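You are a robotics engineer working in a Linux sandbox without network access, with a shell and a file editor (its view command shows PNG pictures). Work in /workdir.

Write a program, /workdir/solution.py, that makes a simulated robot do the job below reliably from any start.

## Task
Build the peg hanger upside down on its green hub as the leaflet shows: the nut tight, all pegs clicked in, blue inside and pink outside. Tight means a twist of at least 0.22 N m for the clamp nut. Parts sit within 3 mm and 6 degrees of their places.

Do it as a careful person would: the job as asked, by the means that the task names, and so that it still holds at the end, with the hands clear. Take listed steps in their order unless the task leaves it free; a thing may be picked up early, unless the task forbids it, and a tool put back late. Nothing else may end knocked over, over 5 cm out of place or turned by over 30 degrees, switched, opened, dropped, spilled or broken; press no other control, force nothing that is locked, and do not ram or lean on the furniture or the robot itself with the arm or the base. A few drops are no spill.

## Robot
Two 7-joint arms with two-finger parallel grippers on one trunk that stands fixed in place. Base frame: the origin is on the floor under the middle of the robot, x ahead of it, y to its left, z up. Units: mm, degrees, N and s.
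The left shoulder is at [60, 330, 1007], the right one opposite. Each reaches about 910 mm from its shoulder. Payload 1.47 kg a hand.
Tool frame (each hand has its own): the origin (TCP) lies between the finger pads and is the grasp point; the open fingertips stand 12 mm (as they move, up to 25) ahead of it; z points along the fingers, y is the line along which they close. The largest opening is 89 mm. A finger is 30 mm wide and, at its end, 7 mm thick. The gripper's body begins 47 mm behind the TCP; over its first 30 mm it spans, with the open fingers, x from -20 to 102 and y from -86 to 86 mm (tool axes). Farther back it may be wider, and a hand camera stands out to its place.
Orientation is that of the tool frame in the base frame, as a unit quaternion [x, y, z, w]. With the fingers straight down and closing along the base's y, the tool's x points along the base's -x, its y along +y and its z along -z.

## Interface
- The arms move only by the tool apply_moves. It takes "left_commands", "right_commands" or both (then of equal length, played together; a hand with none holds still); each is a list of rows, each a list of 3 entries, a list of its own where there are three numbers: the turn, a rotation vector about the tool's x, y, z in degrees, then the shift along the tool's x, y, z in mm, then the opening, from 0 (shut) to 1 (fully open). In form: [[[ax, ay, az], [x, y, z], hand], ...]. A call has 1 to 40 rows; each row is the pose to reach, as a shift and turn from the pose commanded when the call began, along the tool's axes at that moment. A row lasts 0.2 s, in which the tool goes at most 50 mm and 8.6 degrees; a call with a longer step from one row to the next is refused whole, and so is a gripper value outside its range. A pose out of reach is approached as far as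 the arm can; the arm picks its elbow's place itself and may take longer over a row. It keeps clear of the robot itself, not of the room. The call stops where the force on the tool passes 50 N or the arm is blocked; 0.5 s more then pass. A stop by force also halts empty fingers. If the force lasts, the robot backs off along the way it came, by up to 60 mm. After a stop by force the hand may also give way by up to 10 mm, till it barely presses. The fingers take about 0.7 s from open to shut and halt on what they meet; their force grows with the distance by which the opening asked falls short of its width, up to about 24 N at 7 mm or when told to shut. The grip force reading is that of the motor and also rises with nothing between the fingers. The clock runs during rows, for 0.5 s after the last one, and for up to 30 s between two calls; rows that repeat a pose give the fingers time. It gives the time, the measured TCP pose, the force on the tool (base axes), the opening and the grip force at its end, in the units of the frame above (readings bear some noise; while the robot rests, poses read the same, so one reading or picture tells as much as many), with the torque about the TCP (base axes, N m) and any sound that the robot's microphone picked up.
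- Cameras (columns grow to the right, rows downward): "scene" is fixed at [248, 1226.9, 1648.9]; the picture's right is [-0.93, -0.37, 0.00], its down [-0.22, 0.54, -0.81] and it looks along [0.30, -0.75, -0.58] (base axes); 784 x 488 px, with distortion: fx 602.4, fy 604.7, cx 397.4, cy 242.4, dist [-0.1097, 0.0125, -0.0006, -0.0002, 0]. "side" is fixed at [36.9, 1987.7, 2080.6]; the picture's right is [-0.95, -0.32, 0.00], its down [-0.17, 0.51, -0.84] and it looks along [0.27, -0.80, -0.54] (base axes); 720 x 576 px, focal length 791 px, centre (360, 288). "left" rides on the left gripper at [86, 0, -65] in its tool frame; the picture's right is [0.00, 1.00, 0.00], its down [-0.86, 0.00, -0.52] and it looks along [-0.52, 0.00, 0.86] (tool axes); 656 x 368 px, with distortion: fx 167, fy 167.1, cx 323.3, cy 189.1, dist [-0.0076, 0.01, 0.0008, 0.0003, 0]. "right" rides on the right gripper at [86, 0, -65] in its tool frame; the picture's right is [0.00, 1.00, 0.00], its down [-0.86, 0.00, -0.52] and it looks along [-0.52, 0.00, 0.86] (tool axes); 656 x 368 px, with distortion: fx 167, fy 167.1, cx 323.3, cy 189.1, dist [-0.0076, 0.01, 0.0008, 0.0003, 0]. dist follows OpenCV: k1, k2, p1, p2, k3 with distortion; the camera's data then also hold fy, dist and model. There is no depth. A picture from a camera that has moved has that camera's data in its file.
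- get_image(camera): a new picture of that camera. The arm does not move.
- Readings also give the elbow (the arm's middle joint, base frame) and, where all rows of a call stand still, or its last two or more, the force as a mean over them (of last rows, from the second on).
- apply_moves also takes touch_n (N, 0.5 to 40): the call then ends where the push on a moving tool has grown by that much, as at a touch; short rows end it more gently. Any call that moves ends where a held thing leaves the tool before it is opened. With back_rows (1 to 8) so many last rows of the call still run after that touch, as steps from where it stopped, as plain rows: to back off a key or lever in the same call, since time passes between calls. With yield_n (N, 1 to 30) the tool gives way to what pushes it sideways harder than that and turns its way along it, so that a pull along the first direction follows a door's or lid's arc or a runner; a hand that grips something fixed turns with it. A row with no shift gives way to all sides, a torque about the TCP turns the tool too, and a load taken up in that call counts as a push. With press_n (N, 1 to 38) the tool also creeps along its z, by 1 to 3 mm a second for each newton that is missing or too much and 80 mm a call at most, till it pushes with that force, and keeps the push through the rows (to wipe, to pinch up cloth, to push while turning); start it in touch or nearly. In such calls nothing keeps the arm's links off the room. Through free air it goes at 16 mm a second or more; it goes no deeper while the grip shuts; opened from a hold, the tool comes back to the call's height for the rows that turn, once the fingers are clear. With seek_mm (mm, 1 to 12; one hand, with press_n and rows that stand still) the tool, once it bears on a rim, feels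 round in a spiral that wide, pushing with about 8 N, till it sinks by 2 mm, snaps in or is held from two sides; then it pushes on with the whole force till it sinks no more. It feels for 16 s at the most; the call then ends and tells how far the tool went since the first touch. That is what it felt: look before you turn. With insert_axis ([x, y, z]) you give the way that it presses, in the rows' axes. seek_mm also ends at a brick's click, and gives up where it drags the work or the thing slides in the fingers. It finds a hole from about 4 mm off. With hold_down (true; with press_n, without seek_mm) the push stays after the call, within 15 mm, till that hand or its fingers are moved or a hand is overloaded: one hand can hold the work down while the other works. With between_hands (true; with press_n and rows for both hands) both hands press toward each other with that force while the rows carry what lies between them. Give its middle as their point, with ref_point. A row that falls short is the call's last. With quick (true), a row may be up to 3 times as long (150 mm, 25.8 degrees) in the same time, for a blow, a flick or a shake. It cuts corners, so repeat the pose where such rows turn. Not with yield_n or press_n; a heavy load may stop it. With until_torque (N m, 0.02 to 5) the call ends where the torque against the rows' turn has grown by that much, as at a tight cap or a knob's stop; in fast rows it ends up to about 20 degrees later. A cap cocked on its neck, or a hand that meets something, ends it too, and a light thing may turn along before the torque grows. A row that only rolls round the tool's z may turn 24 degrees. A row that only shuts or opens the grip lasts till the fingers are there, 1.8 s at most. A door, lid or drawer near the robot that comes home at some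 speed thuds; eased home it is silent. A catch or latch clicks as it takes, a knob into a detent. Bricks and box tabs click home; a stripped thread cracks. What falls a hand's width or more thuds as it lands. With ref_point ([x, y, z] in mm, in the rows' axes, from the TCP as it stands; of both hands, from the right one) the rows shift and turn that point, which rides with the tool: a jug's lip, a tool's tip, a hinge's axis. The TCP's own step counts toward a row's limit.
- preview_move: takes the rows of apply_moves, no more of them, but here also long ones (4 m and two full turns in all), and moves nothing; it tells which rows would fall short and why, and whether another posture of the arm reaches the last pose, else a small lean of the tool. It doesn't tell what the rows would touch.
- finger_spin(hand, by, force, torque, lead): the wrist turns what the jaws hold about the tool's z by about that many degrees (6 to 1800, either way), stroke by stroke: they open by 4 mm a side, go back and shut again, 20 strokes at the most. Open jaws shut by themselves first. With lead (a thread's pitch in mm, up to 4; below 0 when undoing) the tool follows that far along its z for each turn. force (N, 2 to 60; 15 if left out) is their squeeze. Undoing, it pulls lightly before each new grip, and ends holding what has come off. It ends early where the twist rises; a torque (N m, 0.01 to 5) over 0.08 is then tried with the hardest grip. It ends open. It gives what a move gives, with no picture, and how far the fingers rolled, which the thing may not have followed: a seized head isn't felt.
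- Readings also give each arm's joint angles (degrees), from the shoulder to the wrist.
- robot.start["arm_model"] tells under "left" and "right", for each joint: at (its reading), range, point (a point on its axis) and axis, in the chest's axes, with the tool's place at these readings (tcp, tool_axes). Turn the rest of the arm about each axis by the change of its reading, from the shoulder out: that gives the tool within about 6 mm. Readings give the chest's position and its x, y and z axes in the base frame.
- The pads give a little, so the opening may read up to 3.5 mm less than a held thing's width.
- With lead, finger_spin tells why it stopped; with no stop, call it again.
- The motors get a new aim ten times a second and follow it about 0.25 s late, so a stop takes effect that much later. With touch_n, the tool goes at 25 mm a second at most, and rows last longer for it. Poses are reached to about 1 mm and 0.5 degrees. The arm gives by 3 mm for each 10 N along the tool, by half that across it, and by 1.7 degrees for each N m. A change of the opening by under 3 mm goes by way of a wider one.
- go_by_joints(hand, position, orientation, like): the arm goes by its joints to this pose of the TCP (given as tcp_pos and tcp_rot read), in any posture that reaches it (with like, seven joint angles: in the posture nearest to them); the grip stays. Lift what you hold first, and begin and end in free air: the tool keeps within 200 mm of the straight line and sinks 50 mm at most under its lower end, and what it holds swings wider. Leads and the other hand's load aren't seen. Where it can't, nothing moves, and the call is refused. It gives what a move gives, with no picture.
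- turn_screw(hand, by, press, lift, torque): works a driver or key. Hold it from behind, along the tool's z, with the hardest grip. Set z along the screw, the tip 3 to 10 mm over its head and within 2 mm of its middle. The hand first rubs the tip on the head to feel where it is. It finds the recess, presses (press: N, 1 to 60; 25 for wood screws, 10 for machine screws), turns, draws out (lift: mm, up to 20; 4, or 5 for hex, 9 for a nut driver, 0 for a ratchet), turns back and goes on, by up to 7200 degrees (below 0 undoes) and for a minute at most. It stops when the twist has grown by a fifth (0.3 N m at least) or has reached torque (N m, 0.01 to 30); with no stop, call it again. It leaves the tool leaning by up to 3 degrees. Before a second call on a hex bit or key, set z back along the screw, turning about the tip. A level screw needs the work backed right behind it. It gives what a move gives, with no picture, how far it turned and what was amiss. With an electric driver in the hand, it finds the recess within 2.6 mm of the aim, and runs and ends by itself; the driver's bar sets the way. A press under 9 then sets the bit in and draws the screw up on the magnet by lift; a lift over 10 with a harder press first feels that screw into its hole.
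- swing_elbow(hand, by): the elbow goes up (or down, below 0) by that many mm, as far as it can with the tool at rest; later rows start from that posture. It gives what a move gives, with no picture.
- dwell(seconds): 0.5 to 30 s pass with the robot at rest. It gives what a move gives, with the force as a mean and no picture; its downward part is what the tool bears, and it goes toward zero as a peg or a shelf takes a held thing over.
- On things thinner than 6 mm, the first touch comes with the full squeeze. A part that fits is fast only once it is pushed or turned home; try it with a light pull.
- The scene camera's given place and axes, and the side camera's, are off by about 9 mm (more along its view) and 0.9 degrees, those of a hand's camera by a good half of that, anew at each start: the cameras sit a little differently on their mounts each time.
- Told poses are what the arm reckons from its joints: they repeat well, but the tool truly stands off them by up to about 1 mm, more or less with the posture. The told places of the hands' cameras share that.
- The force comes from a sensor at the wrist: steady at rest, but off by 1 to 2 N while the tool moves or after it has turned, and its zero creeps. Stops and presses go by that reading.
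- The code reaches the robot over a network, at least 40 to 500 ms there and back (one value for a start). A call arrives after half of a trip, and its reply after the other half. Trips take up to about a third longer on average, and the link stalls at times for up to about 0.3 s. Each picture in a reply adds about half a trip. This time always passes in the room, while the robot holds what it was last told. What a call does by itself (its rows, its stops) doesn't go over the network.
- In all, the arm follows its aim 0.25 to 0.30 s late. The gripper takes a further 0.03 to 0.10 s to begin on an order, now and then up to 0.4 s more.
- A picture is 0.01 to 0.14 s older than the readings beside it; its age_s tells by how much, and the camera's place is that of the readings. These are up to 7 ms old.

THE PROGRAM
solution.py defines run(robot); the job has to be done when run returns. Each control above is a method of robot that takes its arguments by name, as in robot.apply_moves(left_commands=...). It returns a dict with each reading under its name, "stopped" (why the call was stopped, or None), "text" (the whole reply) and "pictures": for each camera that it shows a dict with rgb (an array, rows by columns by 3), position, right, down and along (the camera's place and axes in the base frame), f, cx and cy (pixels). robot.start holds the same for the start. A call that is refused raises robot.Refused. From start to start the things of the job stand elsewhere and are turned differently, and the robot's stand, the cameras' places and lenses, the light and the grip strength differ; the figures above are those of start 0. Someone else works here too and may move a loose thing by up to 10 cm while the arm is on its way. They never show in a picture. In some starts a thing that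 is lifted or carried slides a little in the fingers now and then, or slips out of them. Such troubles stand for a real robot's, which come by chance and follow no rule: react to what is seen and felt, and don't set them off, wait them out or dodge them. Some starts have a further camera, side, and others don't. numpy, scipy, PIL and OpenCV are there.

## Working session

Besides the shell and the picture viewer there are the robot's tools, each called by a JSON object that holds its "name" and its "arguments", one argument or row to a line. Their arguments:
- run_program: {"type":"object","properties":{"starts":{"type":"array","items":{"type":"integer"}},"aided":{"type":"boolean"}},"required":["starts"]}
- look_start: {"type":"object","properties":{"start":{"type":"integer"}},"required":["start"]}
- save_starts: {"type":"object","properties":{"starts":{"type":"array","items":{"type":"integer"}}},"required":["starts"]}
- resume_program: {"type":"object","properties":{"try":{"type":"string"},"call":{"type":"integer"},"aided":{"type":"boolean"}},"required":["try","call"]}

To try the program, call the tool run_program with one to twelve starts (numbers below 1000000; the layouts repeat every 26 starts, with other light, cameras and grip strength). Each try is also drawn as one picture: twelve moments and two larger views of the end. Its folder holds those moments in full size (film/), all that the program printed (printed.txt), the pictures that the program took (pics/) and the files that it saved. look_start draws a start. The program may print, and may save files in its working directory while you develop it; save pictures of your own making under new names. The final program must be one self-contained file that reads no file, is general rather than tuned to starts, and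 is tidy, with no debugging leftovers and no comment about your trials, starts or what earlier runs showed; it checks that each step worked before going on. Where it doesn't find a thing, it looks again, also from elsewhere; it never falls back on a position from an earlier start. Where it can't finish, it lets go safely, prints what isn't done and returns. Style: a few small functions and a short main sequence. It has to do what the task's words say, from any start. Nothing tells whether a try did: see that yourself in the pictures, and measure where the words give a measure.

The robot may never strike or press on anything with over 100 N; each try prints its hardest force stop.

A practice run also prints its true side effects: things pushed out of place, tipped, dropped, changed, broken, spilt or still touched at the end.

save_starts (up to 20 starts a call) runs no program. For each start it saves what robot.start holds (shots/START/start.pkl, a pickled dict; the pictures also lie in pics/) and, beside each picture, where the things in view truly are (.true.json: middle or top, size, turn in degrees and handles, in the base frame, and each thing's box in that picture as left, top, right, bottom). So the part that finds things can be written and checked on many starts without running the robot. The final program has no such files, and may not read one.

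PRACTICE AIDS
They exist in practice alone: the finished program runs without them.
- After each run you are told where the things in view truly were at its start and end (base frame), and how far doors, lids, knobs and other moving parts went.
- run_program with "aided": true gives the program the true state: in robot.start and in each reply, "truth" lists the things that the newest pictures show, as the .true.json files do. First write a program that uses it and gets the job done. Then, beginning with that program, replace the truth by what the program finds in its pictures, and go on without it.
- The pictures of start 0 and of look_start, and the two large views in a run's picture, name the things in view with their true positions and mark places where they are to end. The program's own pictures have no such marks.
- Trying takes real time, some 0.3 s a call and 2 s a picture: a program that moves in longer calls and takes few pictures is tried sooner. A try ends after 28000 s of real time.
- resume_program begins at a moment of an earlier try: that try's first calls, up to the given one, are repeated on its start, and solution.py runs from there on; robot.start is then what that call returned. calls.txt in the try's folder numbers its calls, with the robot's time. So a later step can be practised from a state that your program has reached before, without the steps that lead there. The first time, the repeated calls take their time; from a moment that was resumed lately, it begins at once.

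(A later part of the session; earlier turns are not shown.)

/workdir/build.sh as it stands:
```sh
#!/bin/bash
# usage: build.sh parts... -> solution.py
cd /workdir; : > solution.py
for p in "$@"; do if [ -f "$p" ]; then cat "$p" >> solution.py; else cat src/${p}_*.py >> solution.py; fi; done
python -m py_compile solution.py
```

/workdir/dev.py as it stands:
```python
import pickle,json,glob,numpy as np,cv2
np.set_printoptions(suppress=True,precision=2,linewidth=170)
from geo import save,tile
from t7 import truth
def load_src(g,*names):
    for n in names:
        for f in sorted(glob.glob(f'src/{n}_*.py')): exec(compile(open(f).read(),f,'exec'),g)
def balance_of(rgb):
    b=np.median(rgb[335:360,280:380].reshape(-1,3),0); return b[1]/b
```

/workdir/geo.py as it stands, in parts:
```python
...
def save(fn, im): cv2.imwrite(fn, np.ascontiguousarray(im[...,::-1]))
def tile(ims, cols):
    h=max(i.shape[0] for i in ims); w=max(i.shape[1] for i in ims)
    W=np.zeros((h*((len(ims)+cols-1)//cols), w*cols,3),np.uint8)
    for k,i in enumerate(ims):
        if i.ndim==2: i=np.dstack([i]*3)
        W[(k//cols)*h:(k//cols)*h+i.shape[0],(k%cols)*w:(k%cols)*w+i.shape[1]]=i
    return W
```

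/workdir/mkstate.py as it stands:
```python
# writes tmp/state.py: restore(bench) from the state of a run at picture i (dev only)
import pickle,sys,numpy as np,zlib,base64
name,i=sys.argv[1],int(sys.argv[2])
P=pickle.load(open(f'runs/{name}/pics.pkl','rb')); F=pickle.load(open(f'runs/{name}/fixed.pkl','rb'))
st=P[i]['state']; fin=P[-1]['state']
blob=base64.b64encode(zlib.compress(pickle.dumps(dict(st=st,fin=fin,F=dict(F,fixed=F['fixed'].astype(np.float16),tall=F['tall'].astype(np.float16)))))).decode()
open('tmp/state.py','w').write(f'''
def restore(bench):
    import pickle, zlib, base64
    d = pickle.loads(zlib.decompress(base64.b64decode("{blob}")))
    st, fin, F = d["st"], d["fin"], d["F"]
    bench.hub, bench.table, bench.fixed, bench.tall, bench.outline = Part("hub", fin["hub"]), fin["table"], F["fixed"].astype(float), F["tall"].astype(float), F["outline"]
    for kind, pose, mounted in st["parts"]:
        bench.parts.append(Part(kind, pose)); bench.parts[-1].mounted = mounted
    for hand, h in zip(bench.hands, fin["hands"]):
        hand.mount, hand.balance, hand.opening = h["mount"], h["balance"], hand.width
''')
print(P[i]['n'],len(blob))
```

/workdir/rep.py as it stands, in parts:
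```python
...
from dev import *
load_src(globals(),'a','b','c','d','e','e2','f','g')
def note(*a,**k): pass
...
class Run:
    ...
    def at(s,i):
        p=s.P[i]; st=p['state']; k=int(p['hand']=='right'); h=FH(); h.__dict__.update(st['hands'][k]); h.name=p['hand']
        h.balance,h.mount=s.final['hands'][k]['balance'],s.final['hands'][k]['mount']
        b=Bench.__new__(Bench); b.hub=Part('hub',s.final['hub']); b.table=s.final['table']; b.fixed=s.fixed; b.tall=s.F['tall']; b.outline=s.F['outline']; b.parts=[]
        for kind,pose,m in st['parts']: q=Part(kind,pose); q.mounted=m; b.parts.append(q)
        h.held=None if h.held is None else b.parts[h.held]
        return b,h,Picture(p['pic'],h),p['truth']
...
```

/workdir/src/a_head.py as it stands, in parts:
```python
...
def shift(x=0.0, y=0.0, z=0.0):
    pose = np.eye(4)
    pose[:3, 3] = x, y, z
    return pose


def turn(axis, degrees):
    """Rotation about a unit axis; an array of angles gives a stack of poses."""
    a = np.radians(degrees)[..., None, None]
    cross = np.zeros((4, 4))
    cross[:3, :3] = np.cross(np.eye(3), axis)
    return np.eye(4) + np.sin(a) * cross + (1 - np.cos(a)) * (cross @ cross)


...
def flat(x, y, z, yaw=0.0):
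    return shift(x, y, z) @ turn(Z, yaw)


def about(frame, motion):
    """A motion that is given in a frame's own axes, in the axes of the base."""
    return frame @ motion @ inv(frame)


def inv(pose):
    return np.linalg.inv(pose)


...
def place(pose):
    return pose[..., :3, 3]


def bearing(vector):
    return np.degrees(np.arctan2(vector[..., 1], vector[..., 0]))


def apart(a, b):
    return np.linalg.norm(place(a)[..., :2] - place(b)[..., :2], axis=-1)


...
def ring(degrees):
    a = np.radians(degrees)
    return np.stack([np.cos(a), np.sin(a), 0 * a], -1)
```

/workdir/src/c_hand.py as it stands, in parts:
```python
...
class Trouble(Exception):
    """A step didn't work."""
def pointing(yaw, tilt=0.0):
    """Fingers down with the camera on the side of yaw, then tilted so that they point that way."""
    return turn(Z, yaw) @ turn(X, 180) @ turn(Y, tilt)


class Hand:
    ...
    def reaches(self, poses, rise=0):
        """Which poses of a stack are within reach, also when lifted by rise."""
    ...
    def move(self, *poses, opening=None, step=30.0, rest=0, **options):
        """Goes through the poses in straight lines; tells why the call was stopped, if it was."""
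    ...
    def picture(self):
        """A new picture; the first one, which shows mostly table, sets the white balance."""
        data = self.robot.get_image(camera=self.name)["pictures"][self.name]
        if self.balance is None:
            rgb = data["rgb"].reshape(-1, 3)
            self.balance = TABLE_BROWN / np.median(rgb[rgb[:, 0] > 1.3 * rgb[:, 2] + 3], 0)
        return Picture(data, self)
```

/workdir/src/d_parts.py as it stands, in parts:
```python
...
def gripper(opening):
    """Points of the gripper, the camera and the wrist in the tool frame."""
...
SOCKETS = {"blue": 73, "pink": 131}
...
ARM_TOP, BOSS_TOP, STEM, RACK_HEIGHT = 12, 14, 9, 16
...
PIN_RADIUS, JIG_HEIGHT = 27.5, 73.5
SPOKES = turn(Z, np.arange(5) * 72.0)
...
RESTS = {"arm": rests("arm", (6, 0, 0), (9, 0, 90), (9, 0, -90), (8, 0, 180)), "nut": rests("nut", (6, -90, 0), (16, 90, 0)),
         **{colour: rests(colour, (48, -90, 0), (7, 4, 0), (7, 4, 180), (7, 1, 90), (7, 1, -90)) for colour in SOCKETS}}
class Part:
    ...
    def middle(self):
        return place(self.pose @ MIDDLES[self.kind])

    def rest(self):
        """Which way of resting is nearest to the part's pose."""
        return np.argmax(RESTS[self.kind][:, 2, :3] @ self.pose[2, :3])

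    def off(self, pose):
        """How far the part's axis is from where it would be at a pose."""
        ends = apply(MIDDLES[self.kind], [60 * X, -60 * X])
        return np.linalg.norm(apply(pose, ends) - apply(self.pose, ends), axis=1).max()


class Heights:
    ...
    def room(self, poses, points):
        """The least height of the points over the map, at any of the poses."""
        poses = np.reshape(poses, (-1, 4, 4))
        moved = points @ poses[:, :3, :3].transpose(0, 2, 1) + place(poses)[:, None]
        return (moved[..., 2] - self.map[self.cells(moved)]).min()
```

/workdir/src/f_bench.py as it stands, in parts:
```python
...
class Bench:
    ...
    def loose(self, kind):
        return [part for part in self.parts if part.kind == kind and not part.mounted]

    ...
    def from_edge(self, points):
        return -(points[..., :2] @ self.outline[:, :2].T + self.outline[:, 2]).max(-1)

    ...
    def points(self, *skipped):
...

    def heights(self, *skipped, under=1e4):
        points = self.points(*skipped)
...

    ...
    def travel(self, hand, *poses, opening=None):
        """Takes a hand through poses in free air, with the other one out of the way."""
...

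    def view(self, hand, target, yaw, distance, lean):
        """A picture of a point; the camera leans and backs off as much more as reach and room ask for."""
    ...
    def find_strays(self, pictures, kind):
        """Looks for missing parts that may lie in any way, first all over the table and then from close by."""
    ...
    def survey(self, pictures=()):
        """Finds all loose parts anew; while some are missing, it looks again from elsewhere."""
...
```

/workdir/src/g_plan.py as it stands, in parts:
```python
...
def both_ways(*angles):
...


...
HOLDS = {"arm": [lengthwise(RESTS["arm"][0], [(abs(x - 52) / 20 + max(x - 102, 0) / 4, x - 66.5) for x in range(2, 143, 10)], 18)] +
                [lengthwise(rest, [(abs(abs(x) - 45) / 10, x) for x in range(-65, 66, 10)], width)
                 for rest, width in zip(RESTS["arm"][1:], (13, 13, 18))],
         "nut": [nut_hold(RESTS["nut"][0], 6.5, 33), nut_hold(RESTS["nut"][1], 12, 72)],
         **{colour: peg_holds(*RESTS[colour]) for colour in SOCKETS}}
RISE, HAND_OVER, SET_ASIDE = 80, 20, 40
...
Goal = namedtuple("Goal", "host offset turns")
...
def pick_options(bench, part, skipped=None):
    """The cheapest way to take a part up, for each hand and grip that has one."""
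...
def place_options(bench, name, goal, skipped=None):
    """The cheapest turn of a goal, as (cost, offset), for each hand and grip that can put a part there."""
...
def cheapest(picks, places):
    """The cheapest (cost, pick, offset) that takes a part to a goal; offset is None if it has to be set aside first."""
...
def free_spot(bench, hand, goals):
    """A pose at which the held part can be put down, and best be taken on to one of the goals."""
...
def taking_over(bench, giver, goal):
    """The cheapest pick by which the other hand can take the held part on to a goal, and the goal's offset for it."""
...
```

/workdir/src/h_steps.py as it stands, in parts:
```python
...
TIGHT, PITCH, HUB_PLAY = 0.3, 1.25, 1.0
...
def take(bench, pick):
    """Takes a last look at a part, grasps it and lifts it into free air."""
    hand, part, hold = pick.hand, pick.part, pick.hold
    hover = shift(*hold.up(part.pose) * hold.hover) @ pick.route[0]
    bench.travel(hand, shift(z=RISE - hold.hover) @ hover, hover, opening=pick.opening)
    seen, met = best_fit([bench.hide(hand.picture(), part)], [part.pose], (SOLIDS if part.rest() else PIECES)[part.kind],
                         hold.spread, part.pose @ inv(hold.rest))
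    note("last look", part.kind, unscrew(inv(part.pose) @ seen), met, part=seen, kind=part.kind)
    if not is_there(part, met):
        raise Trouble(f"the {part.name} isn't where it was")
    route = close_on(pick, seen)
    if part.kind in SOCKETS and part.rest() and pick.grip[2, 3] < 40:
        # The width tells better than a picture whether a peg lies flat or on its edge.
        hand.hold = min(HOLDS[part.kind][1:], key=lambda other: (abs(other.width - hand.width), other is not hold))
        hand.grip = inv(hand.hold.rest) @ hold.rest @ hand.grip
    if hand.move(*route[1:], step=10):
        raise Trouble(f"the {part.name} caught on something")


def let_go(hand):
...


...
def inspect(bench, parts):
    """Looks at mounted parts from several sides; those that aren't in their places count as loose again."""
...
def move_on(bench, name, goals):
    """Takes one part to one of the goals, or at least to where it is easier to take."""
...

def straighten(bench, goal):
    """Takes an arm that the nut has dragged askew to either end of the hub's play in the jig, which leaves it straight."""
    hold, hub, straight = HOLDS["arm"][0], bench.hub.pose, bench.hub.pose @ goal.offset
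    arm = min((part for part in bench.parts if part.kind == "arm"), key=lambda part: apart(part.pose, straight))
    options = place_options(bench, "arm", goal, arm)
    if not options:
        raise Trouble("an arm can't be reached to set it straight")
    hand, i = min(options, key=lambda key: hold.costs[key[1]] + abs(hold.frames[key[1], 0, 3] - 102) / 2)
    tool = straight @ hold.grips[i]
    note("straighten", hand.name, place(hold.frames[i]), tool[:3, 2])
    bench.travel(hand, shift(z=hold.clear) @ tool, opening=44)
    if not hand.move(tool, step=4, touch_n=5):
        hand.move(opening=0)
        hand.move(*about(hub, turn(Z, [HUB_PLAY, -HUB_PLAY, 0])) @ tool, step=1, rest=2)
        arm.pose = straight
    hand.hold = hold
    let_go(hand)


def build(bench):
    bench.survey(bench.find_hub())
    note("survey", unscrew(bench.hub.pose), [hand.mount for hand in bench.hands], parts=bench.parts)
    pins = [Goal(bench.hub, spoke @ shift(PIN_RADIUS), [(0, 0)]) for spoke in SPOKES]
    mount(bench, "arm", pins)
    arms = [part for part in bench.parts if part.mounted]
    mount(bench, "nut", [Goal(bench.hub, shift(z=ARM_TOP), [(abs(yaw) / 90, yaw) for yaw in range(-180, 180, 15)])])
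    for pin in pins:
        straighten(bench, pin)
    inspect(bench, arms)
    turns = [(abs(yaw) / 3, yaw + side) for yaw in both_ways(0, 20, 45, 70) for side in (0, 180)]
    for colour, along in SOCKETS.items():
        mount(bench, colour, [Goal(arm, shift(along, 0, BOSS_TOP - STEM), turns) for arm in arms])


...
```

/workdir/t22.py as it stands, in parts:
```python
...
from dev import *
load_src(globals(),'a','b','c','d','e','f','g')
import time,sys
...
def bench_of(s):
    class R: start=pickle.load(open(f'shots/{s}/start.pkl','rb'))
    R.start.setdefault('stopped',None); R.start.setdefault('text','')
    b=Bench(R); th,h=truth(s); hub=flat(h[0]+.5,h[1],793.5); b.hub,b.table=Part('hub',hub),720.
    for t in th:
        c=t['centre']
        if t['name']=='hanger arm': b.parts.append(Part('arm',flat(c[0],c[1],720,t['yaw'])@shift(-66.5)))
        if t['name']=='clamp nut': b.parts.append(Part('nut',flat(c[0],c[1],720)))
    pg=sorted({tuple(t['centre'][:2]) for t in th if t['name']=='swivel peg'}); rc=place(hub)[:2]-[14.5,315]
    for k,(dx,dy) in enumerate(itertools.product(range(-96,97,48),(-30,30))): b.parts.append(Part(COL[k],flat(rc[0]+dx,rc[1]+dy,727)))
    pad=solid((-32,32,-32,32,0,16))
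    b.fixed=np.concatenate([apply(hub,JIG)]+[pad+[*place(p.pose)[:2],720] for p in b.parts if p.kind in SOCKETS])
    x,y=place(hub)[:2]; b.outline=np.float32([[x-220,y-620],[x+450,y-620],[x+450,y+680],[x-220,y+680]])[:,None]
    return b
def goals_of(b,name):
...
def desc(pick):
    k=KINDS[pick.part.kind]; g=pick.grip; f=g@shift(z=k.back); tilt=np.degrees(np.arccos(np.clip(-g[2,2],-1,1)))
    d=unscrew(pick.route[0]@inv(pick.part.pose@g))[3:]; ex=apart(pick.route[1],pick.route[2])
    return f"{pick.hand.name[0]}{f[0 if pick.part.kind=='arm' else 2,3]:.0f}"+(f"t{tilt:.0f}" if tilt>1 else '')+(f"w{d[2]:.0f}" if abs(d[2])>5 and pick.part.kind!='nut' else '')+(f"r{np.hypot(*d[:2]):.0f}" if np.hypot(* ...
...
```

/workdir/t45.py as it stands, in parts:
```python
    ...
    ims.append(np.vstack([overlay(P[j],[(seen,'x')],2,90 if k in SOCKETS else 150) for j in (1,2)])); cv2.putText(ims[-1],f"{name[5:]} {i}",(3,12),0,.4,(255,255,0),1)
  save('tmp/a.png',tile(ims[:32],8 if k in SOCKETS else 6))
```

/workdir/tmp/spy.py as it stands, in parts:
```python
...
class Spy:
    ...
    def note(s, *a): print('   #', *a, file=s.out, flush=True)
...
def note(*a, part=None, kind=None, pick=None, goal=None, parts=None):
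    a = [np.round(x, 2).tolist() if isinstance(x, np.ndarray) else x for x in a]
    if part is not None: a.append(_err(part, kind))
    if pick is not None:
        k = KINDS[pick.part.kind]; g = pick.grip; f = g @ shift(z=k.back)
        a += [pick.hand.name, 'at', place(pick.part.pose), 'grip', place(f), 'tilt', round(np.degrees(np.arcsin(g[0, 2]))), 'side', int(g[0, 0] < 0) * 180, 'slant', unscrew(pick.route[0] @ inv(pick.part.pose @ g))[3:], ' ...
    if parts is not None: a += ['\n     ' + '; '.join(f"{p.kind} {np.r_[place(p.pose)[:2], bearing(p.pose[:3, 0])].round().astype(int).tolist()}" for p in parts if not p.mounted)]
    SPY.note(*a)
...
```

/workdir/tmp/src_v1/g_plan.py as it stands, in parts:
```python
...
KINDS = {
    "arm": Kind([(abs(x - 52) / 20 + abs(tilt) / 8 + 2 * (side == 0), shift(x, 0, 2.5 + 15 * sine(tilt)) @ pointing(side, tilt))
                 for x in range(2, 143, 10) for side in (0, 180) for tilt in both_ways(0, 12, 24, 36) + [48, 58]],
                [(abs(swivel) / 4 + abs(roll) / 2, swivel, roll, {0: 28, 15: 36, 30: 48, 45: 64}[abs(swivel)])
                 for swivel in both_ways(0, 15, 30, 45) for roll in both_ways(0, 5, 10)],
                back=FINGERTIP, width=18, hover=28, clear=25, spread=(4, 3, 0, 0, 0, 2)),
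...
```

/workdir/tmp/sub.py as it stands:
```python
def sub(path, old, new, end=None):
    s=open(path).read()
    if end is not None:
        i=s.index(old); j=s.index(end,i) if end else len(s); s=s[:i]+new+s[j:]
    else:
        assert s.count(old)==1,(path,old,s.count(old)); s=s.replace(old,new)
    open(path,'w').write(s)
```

```bash
cd /workdir && PYTHONPATH=tmp python - <<'E'
from sub import sub
sub('src/h_steps.py',' and part.rest() and pick.grip[2, 3] < 40:',' and part.rest():')
sub('src/h_steps.py','def straighten(','''def straighten(bench, arm, pin):
    """Takes an arm to either end of the hub's play in the jig and back to the middle, which leaves it straight."""
    hold, options = HOLDS["arm"][0], place_options(bench, "arm", pin, arm)
    if not options:
        raise Trouble("an arm can't be reached to set it straight")
    hand, i = min(options, key=lambda key: hold.costs[key[1]] + abs(hold.frames[key[1], 0, 3] - 102) / 2)
    hand.hold, tool = hold, bench.hub.pose @ pin.offset @ hold.grips[i]
    note("straighten", hand.name, place(hold.frames[i]), tool[:3, 2])
    bench.travel(hand, shift(z=hold.clear) @ tool, opening=44)
    if not hand.move(tool, step=4, touch_n=5):
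        hand.move(opening=0)
        hand.move(*about(bench.hub.pose, turn(Z, [HUB_PLAY, -HUB_PLAY, 0])) @ tool, step=1, rest=2)
        arm.pose = bench.hub.pose @ pin.offset
    let_go(hand)


def align(bench, arms, pins):
    """Sets straight the arms that the nut has dragged askew."""
    pairs = [(arm, min(pins, key=lambda pin: arm.off(bench.hub.pose @ pin.offset))) for arm in arms]
    for _ in range(3):
        inspect(bench, arms)
        skewed = [(arm, pin) for arm, pin in pairs if arm.off(bench.hub.pose @ pin.offset) > 1.8]
        note("skew", np.array([arm.off(bench.hub.pose @ pin.offset) for arm, pin in pairs]))
        if not skewed:
            return
        for arm, pin in skewed:
            straighten(bench, arm, pin)


''',end='def build(')
sub('src/h_steps.py','''    for pin in pins:
        straighten(bench, pin)
    inspect(bench, arms)
''','''    align(bench, arms, pins)
''')
sub('tmp/spy.py',"k = KINDS[pick.part.kind]; g = pick.grip; f = g @ shift(z=k.back)","k = pick.hold; g = k.rest @ pick.grip; f = pick.grip @ shift(z=k.back); a += ['rest', pick.part.rest(), 'cost', round(pick.cost)]")
sub('tmp/spy.py',"inv(pick.part.pose @ g))[3:]","inv(pick.part.pose @ pick.grip))[3:]")
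sub('tmp/spy.py',"""{np.r_[place(p.pose)[:2], bearing(p.pose[:3, 0])].round().astype(int).tolist()}" for p in parts if not p.mounted)]""","""{p.middle()[:2].round().astype(int).tolist()}" for p in parts if not p.mounted)]""")
sub('t22.py',"k=KINDS[pick.part.kind]; g=pick.grip; f=g@shift(z=k.back); tilt=np.degrees(np.arccos(np.clip(-g[2,2],-1,1)))","k=pick.hold; g=pick.grip; f=g@shift(z=k.back); tilt=np.degrees(np.arccos(np.clip(-(k.rest@g)[2,2],-1,1)))")
sub('t22.py',"load_src(globals(),'a','b','c','d','e','f','g')","load_src(globals(),'a','b','c','d','e','e2','f','g')")
sub('t22.py',"b.outline=np.float32([[x-220,y-620],[x+450,y-620],[x+450,y+680],[x-220,y+680]])[:,None]","b.outline=ConvexHull([[x-220,y-620],[x+450,y-620],[x+450,y+680],[x-220,y+680]]).equations; b.tall=np.zeros((0,3)); b.holes=[p.pose for p in b.parts if p.kind in SOCKETS]")
E
cat > t50.py <<'E'
# planner dry run for strays: random lying parts between pick place and goal
from t22 import *
import t22
def case(s,kind,rng):
    b=bench_of(s); hub=b.hub.pose
    arms=[p for p in b.parts if p.kind=='arm']; n=5 if kind!='arm' else rng.integers(5)
    for p,k in list(zip(arms,SPOKES[rng.permutation(5)]))[:n]: p.pose=hub@k@shift(PIN_RADIUS); p.mounted=True
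    if kind in SOCKETS:
        p=b.loose('nut')[0]; p.pose=hub@shift(z=12); p.mounted=True
        for c in SOCKETS:
            m=5 if c!=kind and kind=='pink' else rng.integers(5) if c==kind else 0
            for p,a in list(zip(b.loose(c),arms))[:m]: p.pose=a.pose@shift(SOCKETS[c],0,5); p.mounted=True
    part=b.loose(kind)[-1]; goals=[g for g in goals_of(b,kind) if all(apart(p.pose,g.host.pose@g.offset)>20 for p in b.parts if p.mounted and p.kind==kind)]
    others=b.points(part); tree=KDTree(others); src=part.middle()
    for _ in range(200):
        g=goals[rng.integers(len(goals))]; f=rng.uniform(0,1); c=src*(1-f)+place(g.host.pose@g.offset)*f+rng.normal(0,45,3)
        part.pose=flat(c[0],c[1],720,rng.uniform(0,360))@RESTS[kind][rng.integers(int(kind!='arm'),len(RESTS[kind]))]
        if tree.query(part.points())[0].min()>3: break
    return b,part,goals
if __name__=='__main__':
  rng=np.random.default_rng(int(sys.argv[2]))
  for s in range(int(sys.argv[3])):
    s=s%26; kind=rng.choice(sys.argv[1].split()); b,part,goals=case(s,kind,rng); t=time.time()
    line=f'{s} {kind} rest{part.rest()} {(part.middle()-place(b.hub.pose))[:2].round()} g{len(goals)}'
    for _ in range(3):
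        picks=pick_options(b,part); ways=[cheapest(picks,place_options(b,kind,g)) for g in goals]; j=int(np.argmin([w[0] for w in ways])); cost,pick,off=ways[j]
        if pick is None: line+=' NOPICK'; break
        line+=' '+desc(pick); h=pick.hand; h.held,h.hold,h.grip,h.pose,h.width=part,pick.hold,pick.grip,pick.route[-1],pick.hold.width; rest=part.rest(); part.pose=h.pose@inv(h.grip)
        if off is None:
            p=free_spot(b,h,goals); h.held=None
            if p is None: line+=' NOSPOT'; break
            part.pose=p; line+=f'>{(part.middle()-place(b.hub.pose))[:2].round()}'; continue
        if rest:
            try: k,off=taking_over(b,h,goals[j])
            except Trouble: line+=' NOTAKE'; break
            m=k.route[0]@inv(k.grip); line+=f' => {desc(k)[:7]} at {place(k.route[0]).round()} z {k.route[0][:3,2].round(1)} {(m@h.grip)[:3,2].round(1)}'
        break
    print(line,f'{time.time()-t:.0f}s',flush=True)
E
export OMP_NUM_THREADS=1; python t50.py "blue pink" 0 26 > tmp/n.txt 2>&1 & python t50.py "arm arm arm nut" 1 20; wait; cat tmp/n.txt
```

```text
0 arm rest0 [107.  98.] g3 l52x40 12s
1 arm rest0 [84. 85.] g1 l82t12x60 8s
2 arm rest1 [-42. 200.] g1 l22 => r72w99r at [459. 238. 841.] z [-0.3  0.6 -0.7] [ 0.3 -0.6 -0.7] 1s
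3 arm rest2 [-15.  62.] g2 NOPICK 4s
4 nut rest1 [ -67. -183.] g1 r10 => l6r98x1 at [430.  22. 840.] z [-0. -1.  0.] [ 0.  1. -0.] 1s
5 arm rest1 [  3. 267.] g1 l22 => r72w-10 at [ 449. -133.  857.] z [ 0.5  0.7 -0.5] [ 0.5 -0.7 -0.5] 1s
6 arm rest1 [73. 55.] g2 l82t12r10x80 => r42w-9r at [ 412. -137.  832.] z [ 0.2  0.7 -0.7] [ 0.2 -0.7 -0.7] 4s
7 arm rest1 [ 68. 129.] g3 l112r10x37 => r52t24w at [403. -24. 850.] z [ 0.   0.7 -0.7] [ 0.  -0.7 -0.7] 4s
8 arm rest1 [31. 59.] g2 l2w-15r5x100 => r52w-14 at [ 459. -122.  841.] z [-0.3  0.6 -0.7] [ 0.3 -0.6 -0.7] 5s
9 nut rest1 [-55. -80.] g1 NOPICK 1s
10 nut rest1 [-64.  62.] g1 NOPICK 1s
11 arm rest3 [44. 25.] g4 NOPICK 2s
12 arm rest3 [ 28. 237.] g4 l112x20 => r52t12w at [432. -24. 870.] z [-0.   1.  -0.1] [-0.  -1.  -0.1] 3s
13 nut rest1 [ -32. -180.] g1 r10 => l6r94x1 at [430. 142. 840.] z [-0. -1.  0.] [ 0.  1. -0.] 1s
14 nut rest1 [-81.   4.] g1 NOPICK 1s
15 arm rest2 [89. -7.] g4 NOPICK 3s
16 nut rest1 [-49.  83.] g1 NOPICK 1s
17 nut rest1 [157. -85.] g1 r7t10 => l6r116x at [440. 261. 840.] z [-0.5 -0.9 -0.1] [ 0.4  0.9 -0.1] 1s
18 arm rest0 [ 82. 339.] g2 l52 0s
19 arm rest3 [ 60. 419.] g1 l22 => r62w107 at [450. -20. 920.] z [ 0.  1. -0.] [ 0. -1. -0.] 1s
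0 pink rest3 [-73.  81.] g5 NOPICK 3s
1 pink rest2 [ 108. -103.] g4 r12t12w-15 => l62w-11 at [430.  23. 851.] z [-0.  -0.7 -0.8] [-0.   0.7 -0.8] 2s
2 pink rest3 [ -52. -199.] g1 l19 => r62t16w at [445. 223. 847.] z [-0.3  0.6 -0.7] [ 0.3 -0.7 -0.7] 1s
3 pink rest3 [ 88. 170.] g3 l19t24w15 => r62w150 at [ 441. -267.  844.] z [-0.2  0.8 -0.5] [ 0.5 -0.7 -0.5] 6s
4 pink rest2 [ 122. -118.] g4 r19t12w-44r5 => l72w-13 at [430.  24. 852.] z [-0.  -0.7 -0.8] [-0.   0.7 -0.8] 2s
5 blue rest2 [-46. -63.] g2 NOPICK 2s
6 blue rest3 [70. 40.] g1 NOPICK 2s
7 blue rest3 [ -20. -116.] g3 r19r10 => l62t16w at [435.  22. 848.] z [ 0.1 -0.7 -0.7] [ 0.1  0.7 -0.7] 3s
8 pink rest4 [-82. -81.] g1 l12t12w15x60 => r54w165 at [ 439. -264.  846.] z [-0.1  0.8 -0.6] [ 0.5 -0.6 -0.6] 4s
9 blue rest1 [-19. -75.] g2 NOPICK 2s
10 pink rest2 [ -67. -110.] g4 l19x20 => r72t16w at [430.  96. 855.] z [ 0.   0.8 -0.6] [ 0.  -0.8 -0.6] 4s
11 blue rest1 [  49. -104.] g2 NOPICK 2s
12 blue rest2 [ -70. -145.] g3 l27t12r5 => r72t8w- at [429. -21. 850.] z [ 0.   0.7 -0.7] [ 0.  -0.7 -0.7] 1s
13 blue rest1 [ 62. -88.] g3 NOPICK 2s
14 pink rest3 [  98. -192.] g2 r27t12r10 => l72t40w at [424.  22. 846.] z [-0.3 -0.6 -0.8] [ 0.3  0.6 -0.8] 2s
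15 pink rest4 [-86.  38.] g1 l79t48x40>[-120.  180.] l27 => r72w-12 at [430. -23. 849.] z [ 0.   0.7 -0.7] [ 0.  -0.7 -0.7] 4s
16 pink rest2 [-96.   4.] g3 NOPICK 3s
17 blue rest3 [   5. -219.] g1 r27w45 => l72r46x at [430.  23. 849.] z [-0.  -0.7 -0.7] [-0.   0.7 -0.7] 2s
18 blue rest1 [  3. -96.] g2 l79t36r4x20>[-120. -180.] l19 => r72w105 at [440. -24. 852.] z [-0.2  0.7 -0.7] [ 0.4 -0.6 -0.7] 4s
19 blue rest3 [ -99. -125.] g4 r27t48w-45x20 NOTAKE 4s
20 blue rest1 [ 58. -99.] g1 NOPICK 2s
21 blue rest2 [ -17. -126.] g2 l27t48w-30 NOTAKE 3s
22 pink rest1 [111. -81.] g2 NOPICK 2s
23 blue rest4 [-79. -65.] g3 NOPICK 3s
24 blue rest1 [ -60. -143.] g4 r19 => l72w-74 at [429.  26. 852.] z [ 0.1 -0.7 -0.7] [ 0.1  0.7 -0.7] 2s
25 blue rest3 [ 22. -86.] g5 NOPICK 3s
```

```bash
cd /workdir && cat > t51.py <<'E'
from rep import *
for n in ('027_start2','027_start3','027_start23','027_start11','027_start12'):
    r=Run(n); h=place(r.final['hub']); seen={}
    for i,p in enumerate(r.P):
        for t in p['truth'] or []:
            if ('peg' in t['name'] and t['tilt']>5 or 'arm' in t['name'] and (t['tilt']>3 or n[-2:]=='12' and t['centre'][2]<740 and np.hypot(*(t['centre']-h)[:2])<60)) and t['centre'][2]<800: seen.setdefault((t['name'][-3:],*np.round((t['centre']-h)[:2]/4).astype(int)*4),[(t['centre']-h)[:2].round(),t['centre'][2],t['tilt'],t['yaw'],i,p['n']])
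    print(n,h.round(),len(r.P)); [print('  ',k[0],*v) for k,v in seen.items()]
E
python t51.py; grep -h "# DROP" runs/021_*/trace.txt | grep -E "blue|pink" | awk '{$1="";$2="";print}' | cut -c1-60 | paste - - | column -t -s$'\t' | head -30
```

```text
027_start2 [542.   0. 794.] 228
   peg [   1. -253.] 727.0 94 1.0 66 361
   peg [ -25. -283.] 768.0 17 15.0 66 361
   peg [ -24. -139.] 727.0 94 -121.0 87 458
027_start3 [443.  51. 794.] 184
   peg [ -93. -177.] 727.0 91 173.0 60 347
027_start23 [642.  51. 794.] 186
   peg [  43. -285.] 768.0 15 -2.0 53 292
   peg [  19. -205.] 727.0 94 -121.0 53 292
027_start11 [693.   1. 794.] 151
   arm [ -2. 120.] 729.0 90 -180.0 27 122
027_start12 [643.  50. 794.] 160
   arm [40. 35.] 727.0 0 76.0 26 116bash: column: command not found
```

```bash
cd /workdir && sed -i 's/F\["tall"\].astype(float), F\["outline"\]/F["tall"].astype(float), ConvexHull(F["outline"][:, 0]).equations if F["outline"].ndim == 3 else F["outline"]/' mkstate.py && python mkstate.py 027_start3 60 && grep -n "TROUBLE" -B1 -A3 runs/027_start3/trace.txt | head -6 | cut -c1-100; cat > tmp/exp.py <<'E'

def peg_truth(hand):
    hand.picture()
    return [(t["centre"], t["tilt"], t["yaw"]) for t in SPY.truth if "peg" in t["name"] and t["centre"][2] < 740]

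def build(bench):
    restore(bench)
    bench.survey()
    note("survey", parts=bench.parts)
    for mode, rel, force in (("press", 0, 3), ("press", 90, 3), ("hook", 90, 0), ("press", 45, 6)):
        peg = [p for p in bench.parts if p.rest()][0]
        axis, tops = bearing(peg.pose[:3, 2]), bench.heights(peg)
        ways = []
        for hand, yaw, tilt in itertools.product(bench.hands, [axis + rel, axis + rel + 180, axis - rel, axis - rel + 180], (55, 45)):
            c = peg.middle() + (6 * Z if mode == "press" else -4 * Z + 22 * ring(yaw))
            tool = shift(*c) @ pointing(yaw, tilt) @ shift(15, 0, -24)
            end = shift(*-40 * ring(yaw)) @ tool
            if hand.reaches([tool, end], RISE).all() and tops.room([tool, end], gripper(0)) > 1 and bench.from_edge(c - 40 * ring(yaw)) > 60:
                ways.append((np.linalg.norm(c - 40 * ring(yaw) - [400, -170, 727]), hand, tool, end, yaw, tilt))
        if not ways:
            note("no way", mode, rel); continue
        _, hand, tool, end, yaw, tilt = min(ways, key=lambda w: w[0])
        bench.travel(hand, shift(z=RISE) @ tool, shift(z=20) @ tool, opening=1e-3)
        note("RAKE", mode, rel, force, "yaw", yaw, "tilt", tilt, peg_truth(hand))
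        if mode == "press":
            hand.move(shift(z=8) @ tool, shift(z=-6) @ tool, step=2, touch_n=2)
            hand.move(shift(*-40 * ring(yaw)) @ hand.pose, step=4, press_n=force, insert_axis=(-hand.pose[2, :3]).tolist())
        else:
            hand.move(tool, step=2, touch_n=2)
            hand.move(end, step=4, touch_n=12)
        hand.move(shift(z=30) @ hand.pose)
        note("AFTER", peg_truth(hand))
        bench.parts.remove(peg)
        bench.find_strays([bench.view(hand, peg.middle(), y, 260, -20) for y in (-90, 0, 90)], peg.kind)
    arms = [part for part in bench.parts if part.mounted and part.kind == "arm"]
    turns = [(abs(yaw) / 3, yaw + side) for yaw in both_ways(0, 20, 45, 70) for side in (0, 180)]
    done = [p for p in bench.parts if p.mounted and p.kind == "blue"]
    goals = [Goal(arm, shift(73, 0, BOSS_TOP - STEM), turns) for arm in arms]
    move_on(bench, "blue", [g for g in goals if all(apart(p.pose, g.host.pose @ g.offset) > 20 for p in done)])
E
./build.sh a b c d e e2 f g h tmp/spy.py tmp/state.py tmp/exp.py
```

```text
347 261516
395-342 704.1 go_by l   [360.4, -160.9, 900.7] F [0.1, -0.2, 0.3] w 0.0 ['heard: thud'] 
396:   # TROUBLE a part slipped out of the fingers
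397-343 705.1 apply l 3r  [360.4, -161.1, 900.8] F [0.0, 0.0, 0.3] w 0.0 ['stopped in row 1 (left ha
398-344 707.4 go_by l   [413.0, 39.6, 992.9] F [-0.6, -0.2, 0.2] w 0.0  
399-345 709.2 go_by l   [374.9, 214.1, 975.6] F [-0.5, -0.5, 1.0] w 0.0  
--
```

{"name": "resume_program", "arguments": {
  "try": "027_start3",
  "call": 342,
  "aided": true
}}

```text
start 3: the program crashed; ended at 910 s after 136 calls; force stops 0; side effects: none; picture: runs/028_start3/film.png
truly, at the start (base frame, mm): hanger arm middle [339.0, 467.0, 727.0], turned 19.0 degrees; hanger arm middle [399.0, 168.0, 727.0], turned 178.0 degrees; hanger arm middle [380.0, 262.0, 727.0], turned -6.0 degrees; hanger arm middle [562.0, 181.0, 727.0], turned 37.0 degrees; hanger arm middle [491.0, 327.0, 727.0], turned -97.0 degrees; swivel peg middle [332.0, -235.0, 767.0], turned 0.0 degrees; swivel peg middle [380.0, -235.0, 767.0], turned 0.0 degrees; swivel peg middle [428.0, -295.0, 767.0], turned 0.0 degrees; swivel peg middle [476.0, -235.0, 767.0], turned 0.0 degrees; swivel peg middle [332.0, -295.0, 767.0], turned 0.0 degrees; swivel peg middle [524.0, -295.0, 767.0], turned 0.0 degrees; swivel peg middle [428.0, -235.0, 767.0], turned 0.0 degrees; swivel peg middle [524.0, -235.0, 767.0], turned 0.0 degrees; swivel peg middle [476.0, -295.0, 767.0], turned 0.0 degrees; swivel peg middle [380.0, -295.0, 767.0], turned 0.0 degrees; clamp nut middle [693.0, 9.0, 731.0], turned -32.0 degrees
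truly, at the end (base frame, mm): hanger arm middle [366.0, 104.0, 801.0], turned 145.0 degrees; hanger arm middle [475.0, -38.0, 801.0], turned -69.0 degrees; hanger arm middle [469.0, 140.0, 801.0], turned 74.0 degrees; hanger arm middle [369.0, -7.0, 801.0], turned -141.0 degrees; hanger arm middle [536.0, 53.0, 801.0], turned 3.0 degrees; swivel peg middle [350.0, -126.0, 727.0], turned 173.0 degrees; swivel peg middle [380.0, -235.0, 767.0], turned 0.0 degrees; swivel peg middle [542.0, 53.0, 840.0], turned 1.0 degrees; swivel peg middle [476.0, -235.0, 767.0], turned 0.0 degrees; swivel peg middle [332.0, -295.0, 767.0], turned 0.0 degrees; swivel peg middle [524.0, -295.0, 767.0], turned 0.0 degrees; swivel peg middle [361.0, 108.0, 840.0], turned -36.0 degrees; swivel peg middle [524.0, -235.0, 767.0], turned 0.0 degrees; swivel peg middle [471.0, 146.0, 840.0], turned 71.0 degrees; swivel peg middle [380.0, -295.0, 767.0], turned 0.0 degrees; clamp nut middle [443.0, 50.0, 817.0], turned -53.0 degrees
Traceback (most recent call last):
  File "solution.py", line 1429, in run
    _run(SPY)
    ~~~~^^^^^
  File "solution.py", line 1350, in run
    build(bench)
    ~~~~~^^^^^^^
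  File "solution.py", line 1455, in build
    peg = [p for p in bench.parts if p.rest()][0]
          ~~~~~~~~~~~~~~~~~~~~~~~~~~~~~~~~~~~~^^^
IndexError: list index out of range
```

```bash
cd /workdir; grep -E "#|cpu" runs/028_start3/trace.txt | cut -c1-200 | head -30; cat > t52.py <<'E'
from rep import *
import sys
r=Run(sys.argv[1]); ims=[]
for i in map(int,sys.argv[2:]):
    im=np.clip(r.at(i)[2].rgb*1.2,0,255).astype(np.uint8).copy(); cv2.putText(im,str(i),(3,14),0,.5,(255,255,0),1); ims.append(im)
save('tmp/a.png',tile(ims,3 if len(ims)>4 else 2))
E
python t52.py 028_start3 20 21 22 23 24 25
```

```text
42 765.2 apply r 3r  [408.9, -375.4, 926.7] F [-0.6, 0.3, 0.8] w 89.0  cpu 3.0
   # coarse blue 0.72 ERR [-131.2  487.3  -40.2] yaw -50.3 tilt 0
85 831.0 go_by l   [320.0, 412.4, 832.9] F [-0.5, 0.1, -0.3] w 89.0  cpu 9.4
   # fine -0.06 False rest 1 [0] ERR [-95.4 583.6 -61.4] yaw 152.1 tilt 0
   # coarse blue 0.57 ERR [221.6 592.2 -90.1] yaw 122.3 tilt 0
98 851.1 apply l 5r  [209.3, 589.2, 1010.7] F [-2.5, 0.2, -2.2] w 89.0  cpu 6.7
   # fine 0.51 False rest 1 [-0.0, -0.0, -0.0] ERR [291.8 590.7 -41.1] yaw 108.9 tilt 0
   # coarse blue 0.57 ERR [283.4 592.4 -44.2] yaw 114.4 tilt 0
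121 891.2 apply l 7r  [548.9, 711.5, 1040.1] F [-2.4, 0.1, -1.5] w 89.0  cpu 7.1
   # fine 0.48 False rest 1 [-0.0, -0.0, -0.0] ERR [293.2 589.8 -13.8] yaw 112.6 tilt 0
   # survey 
   # Traceback (most recent call last):
```

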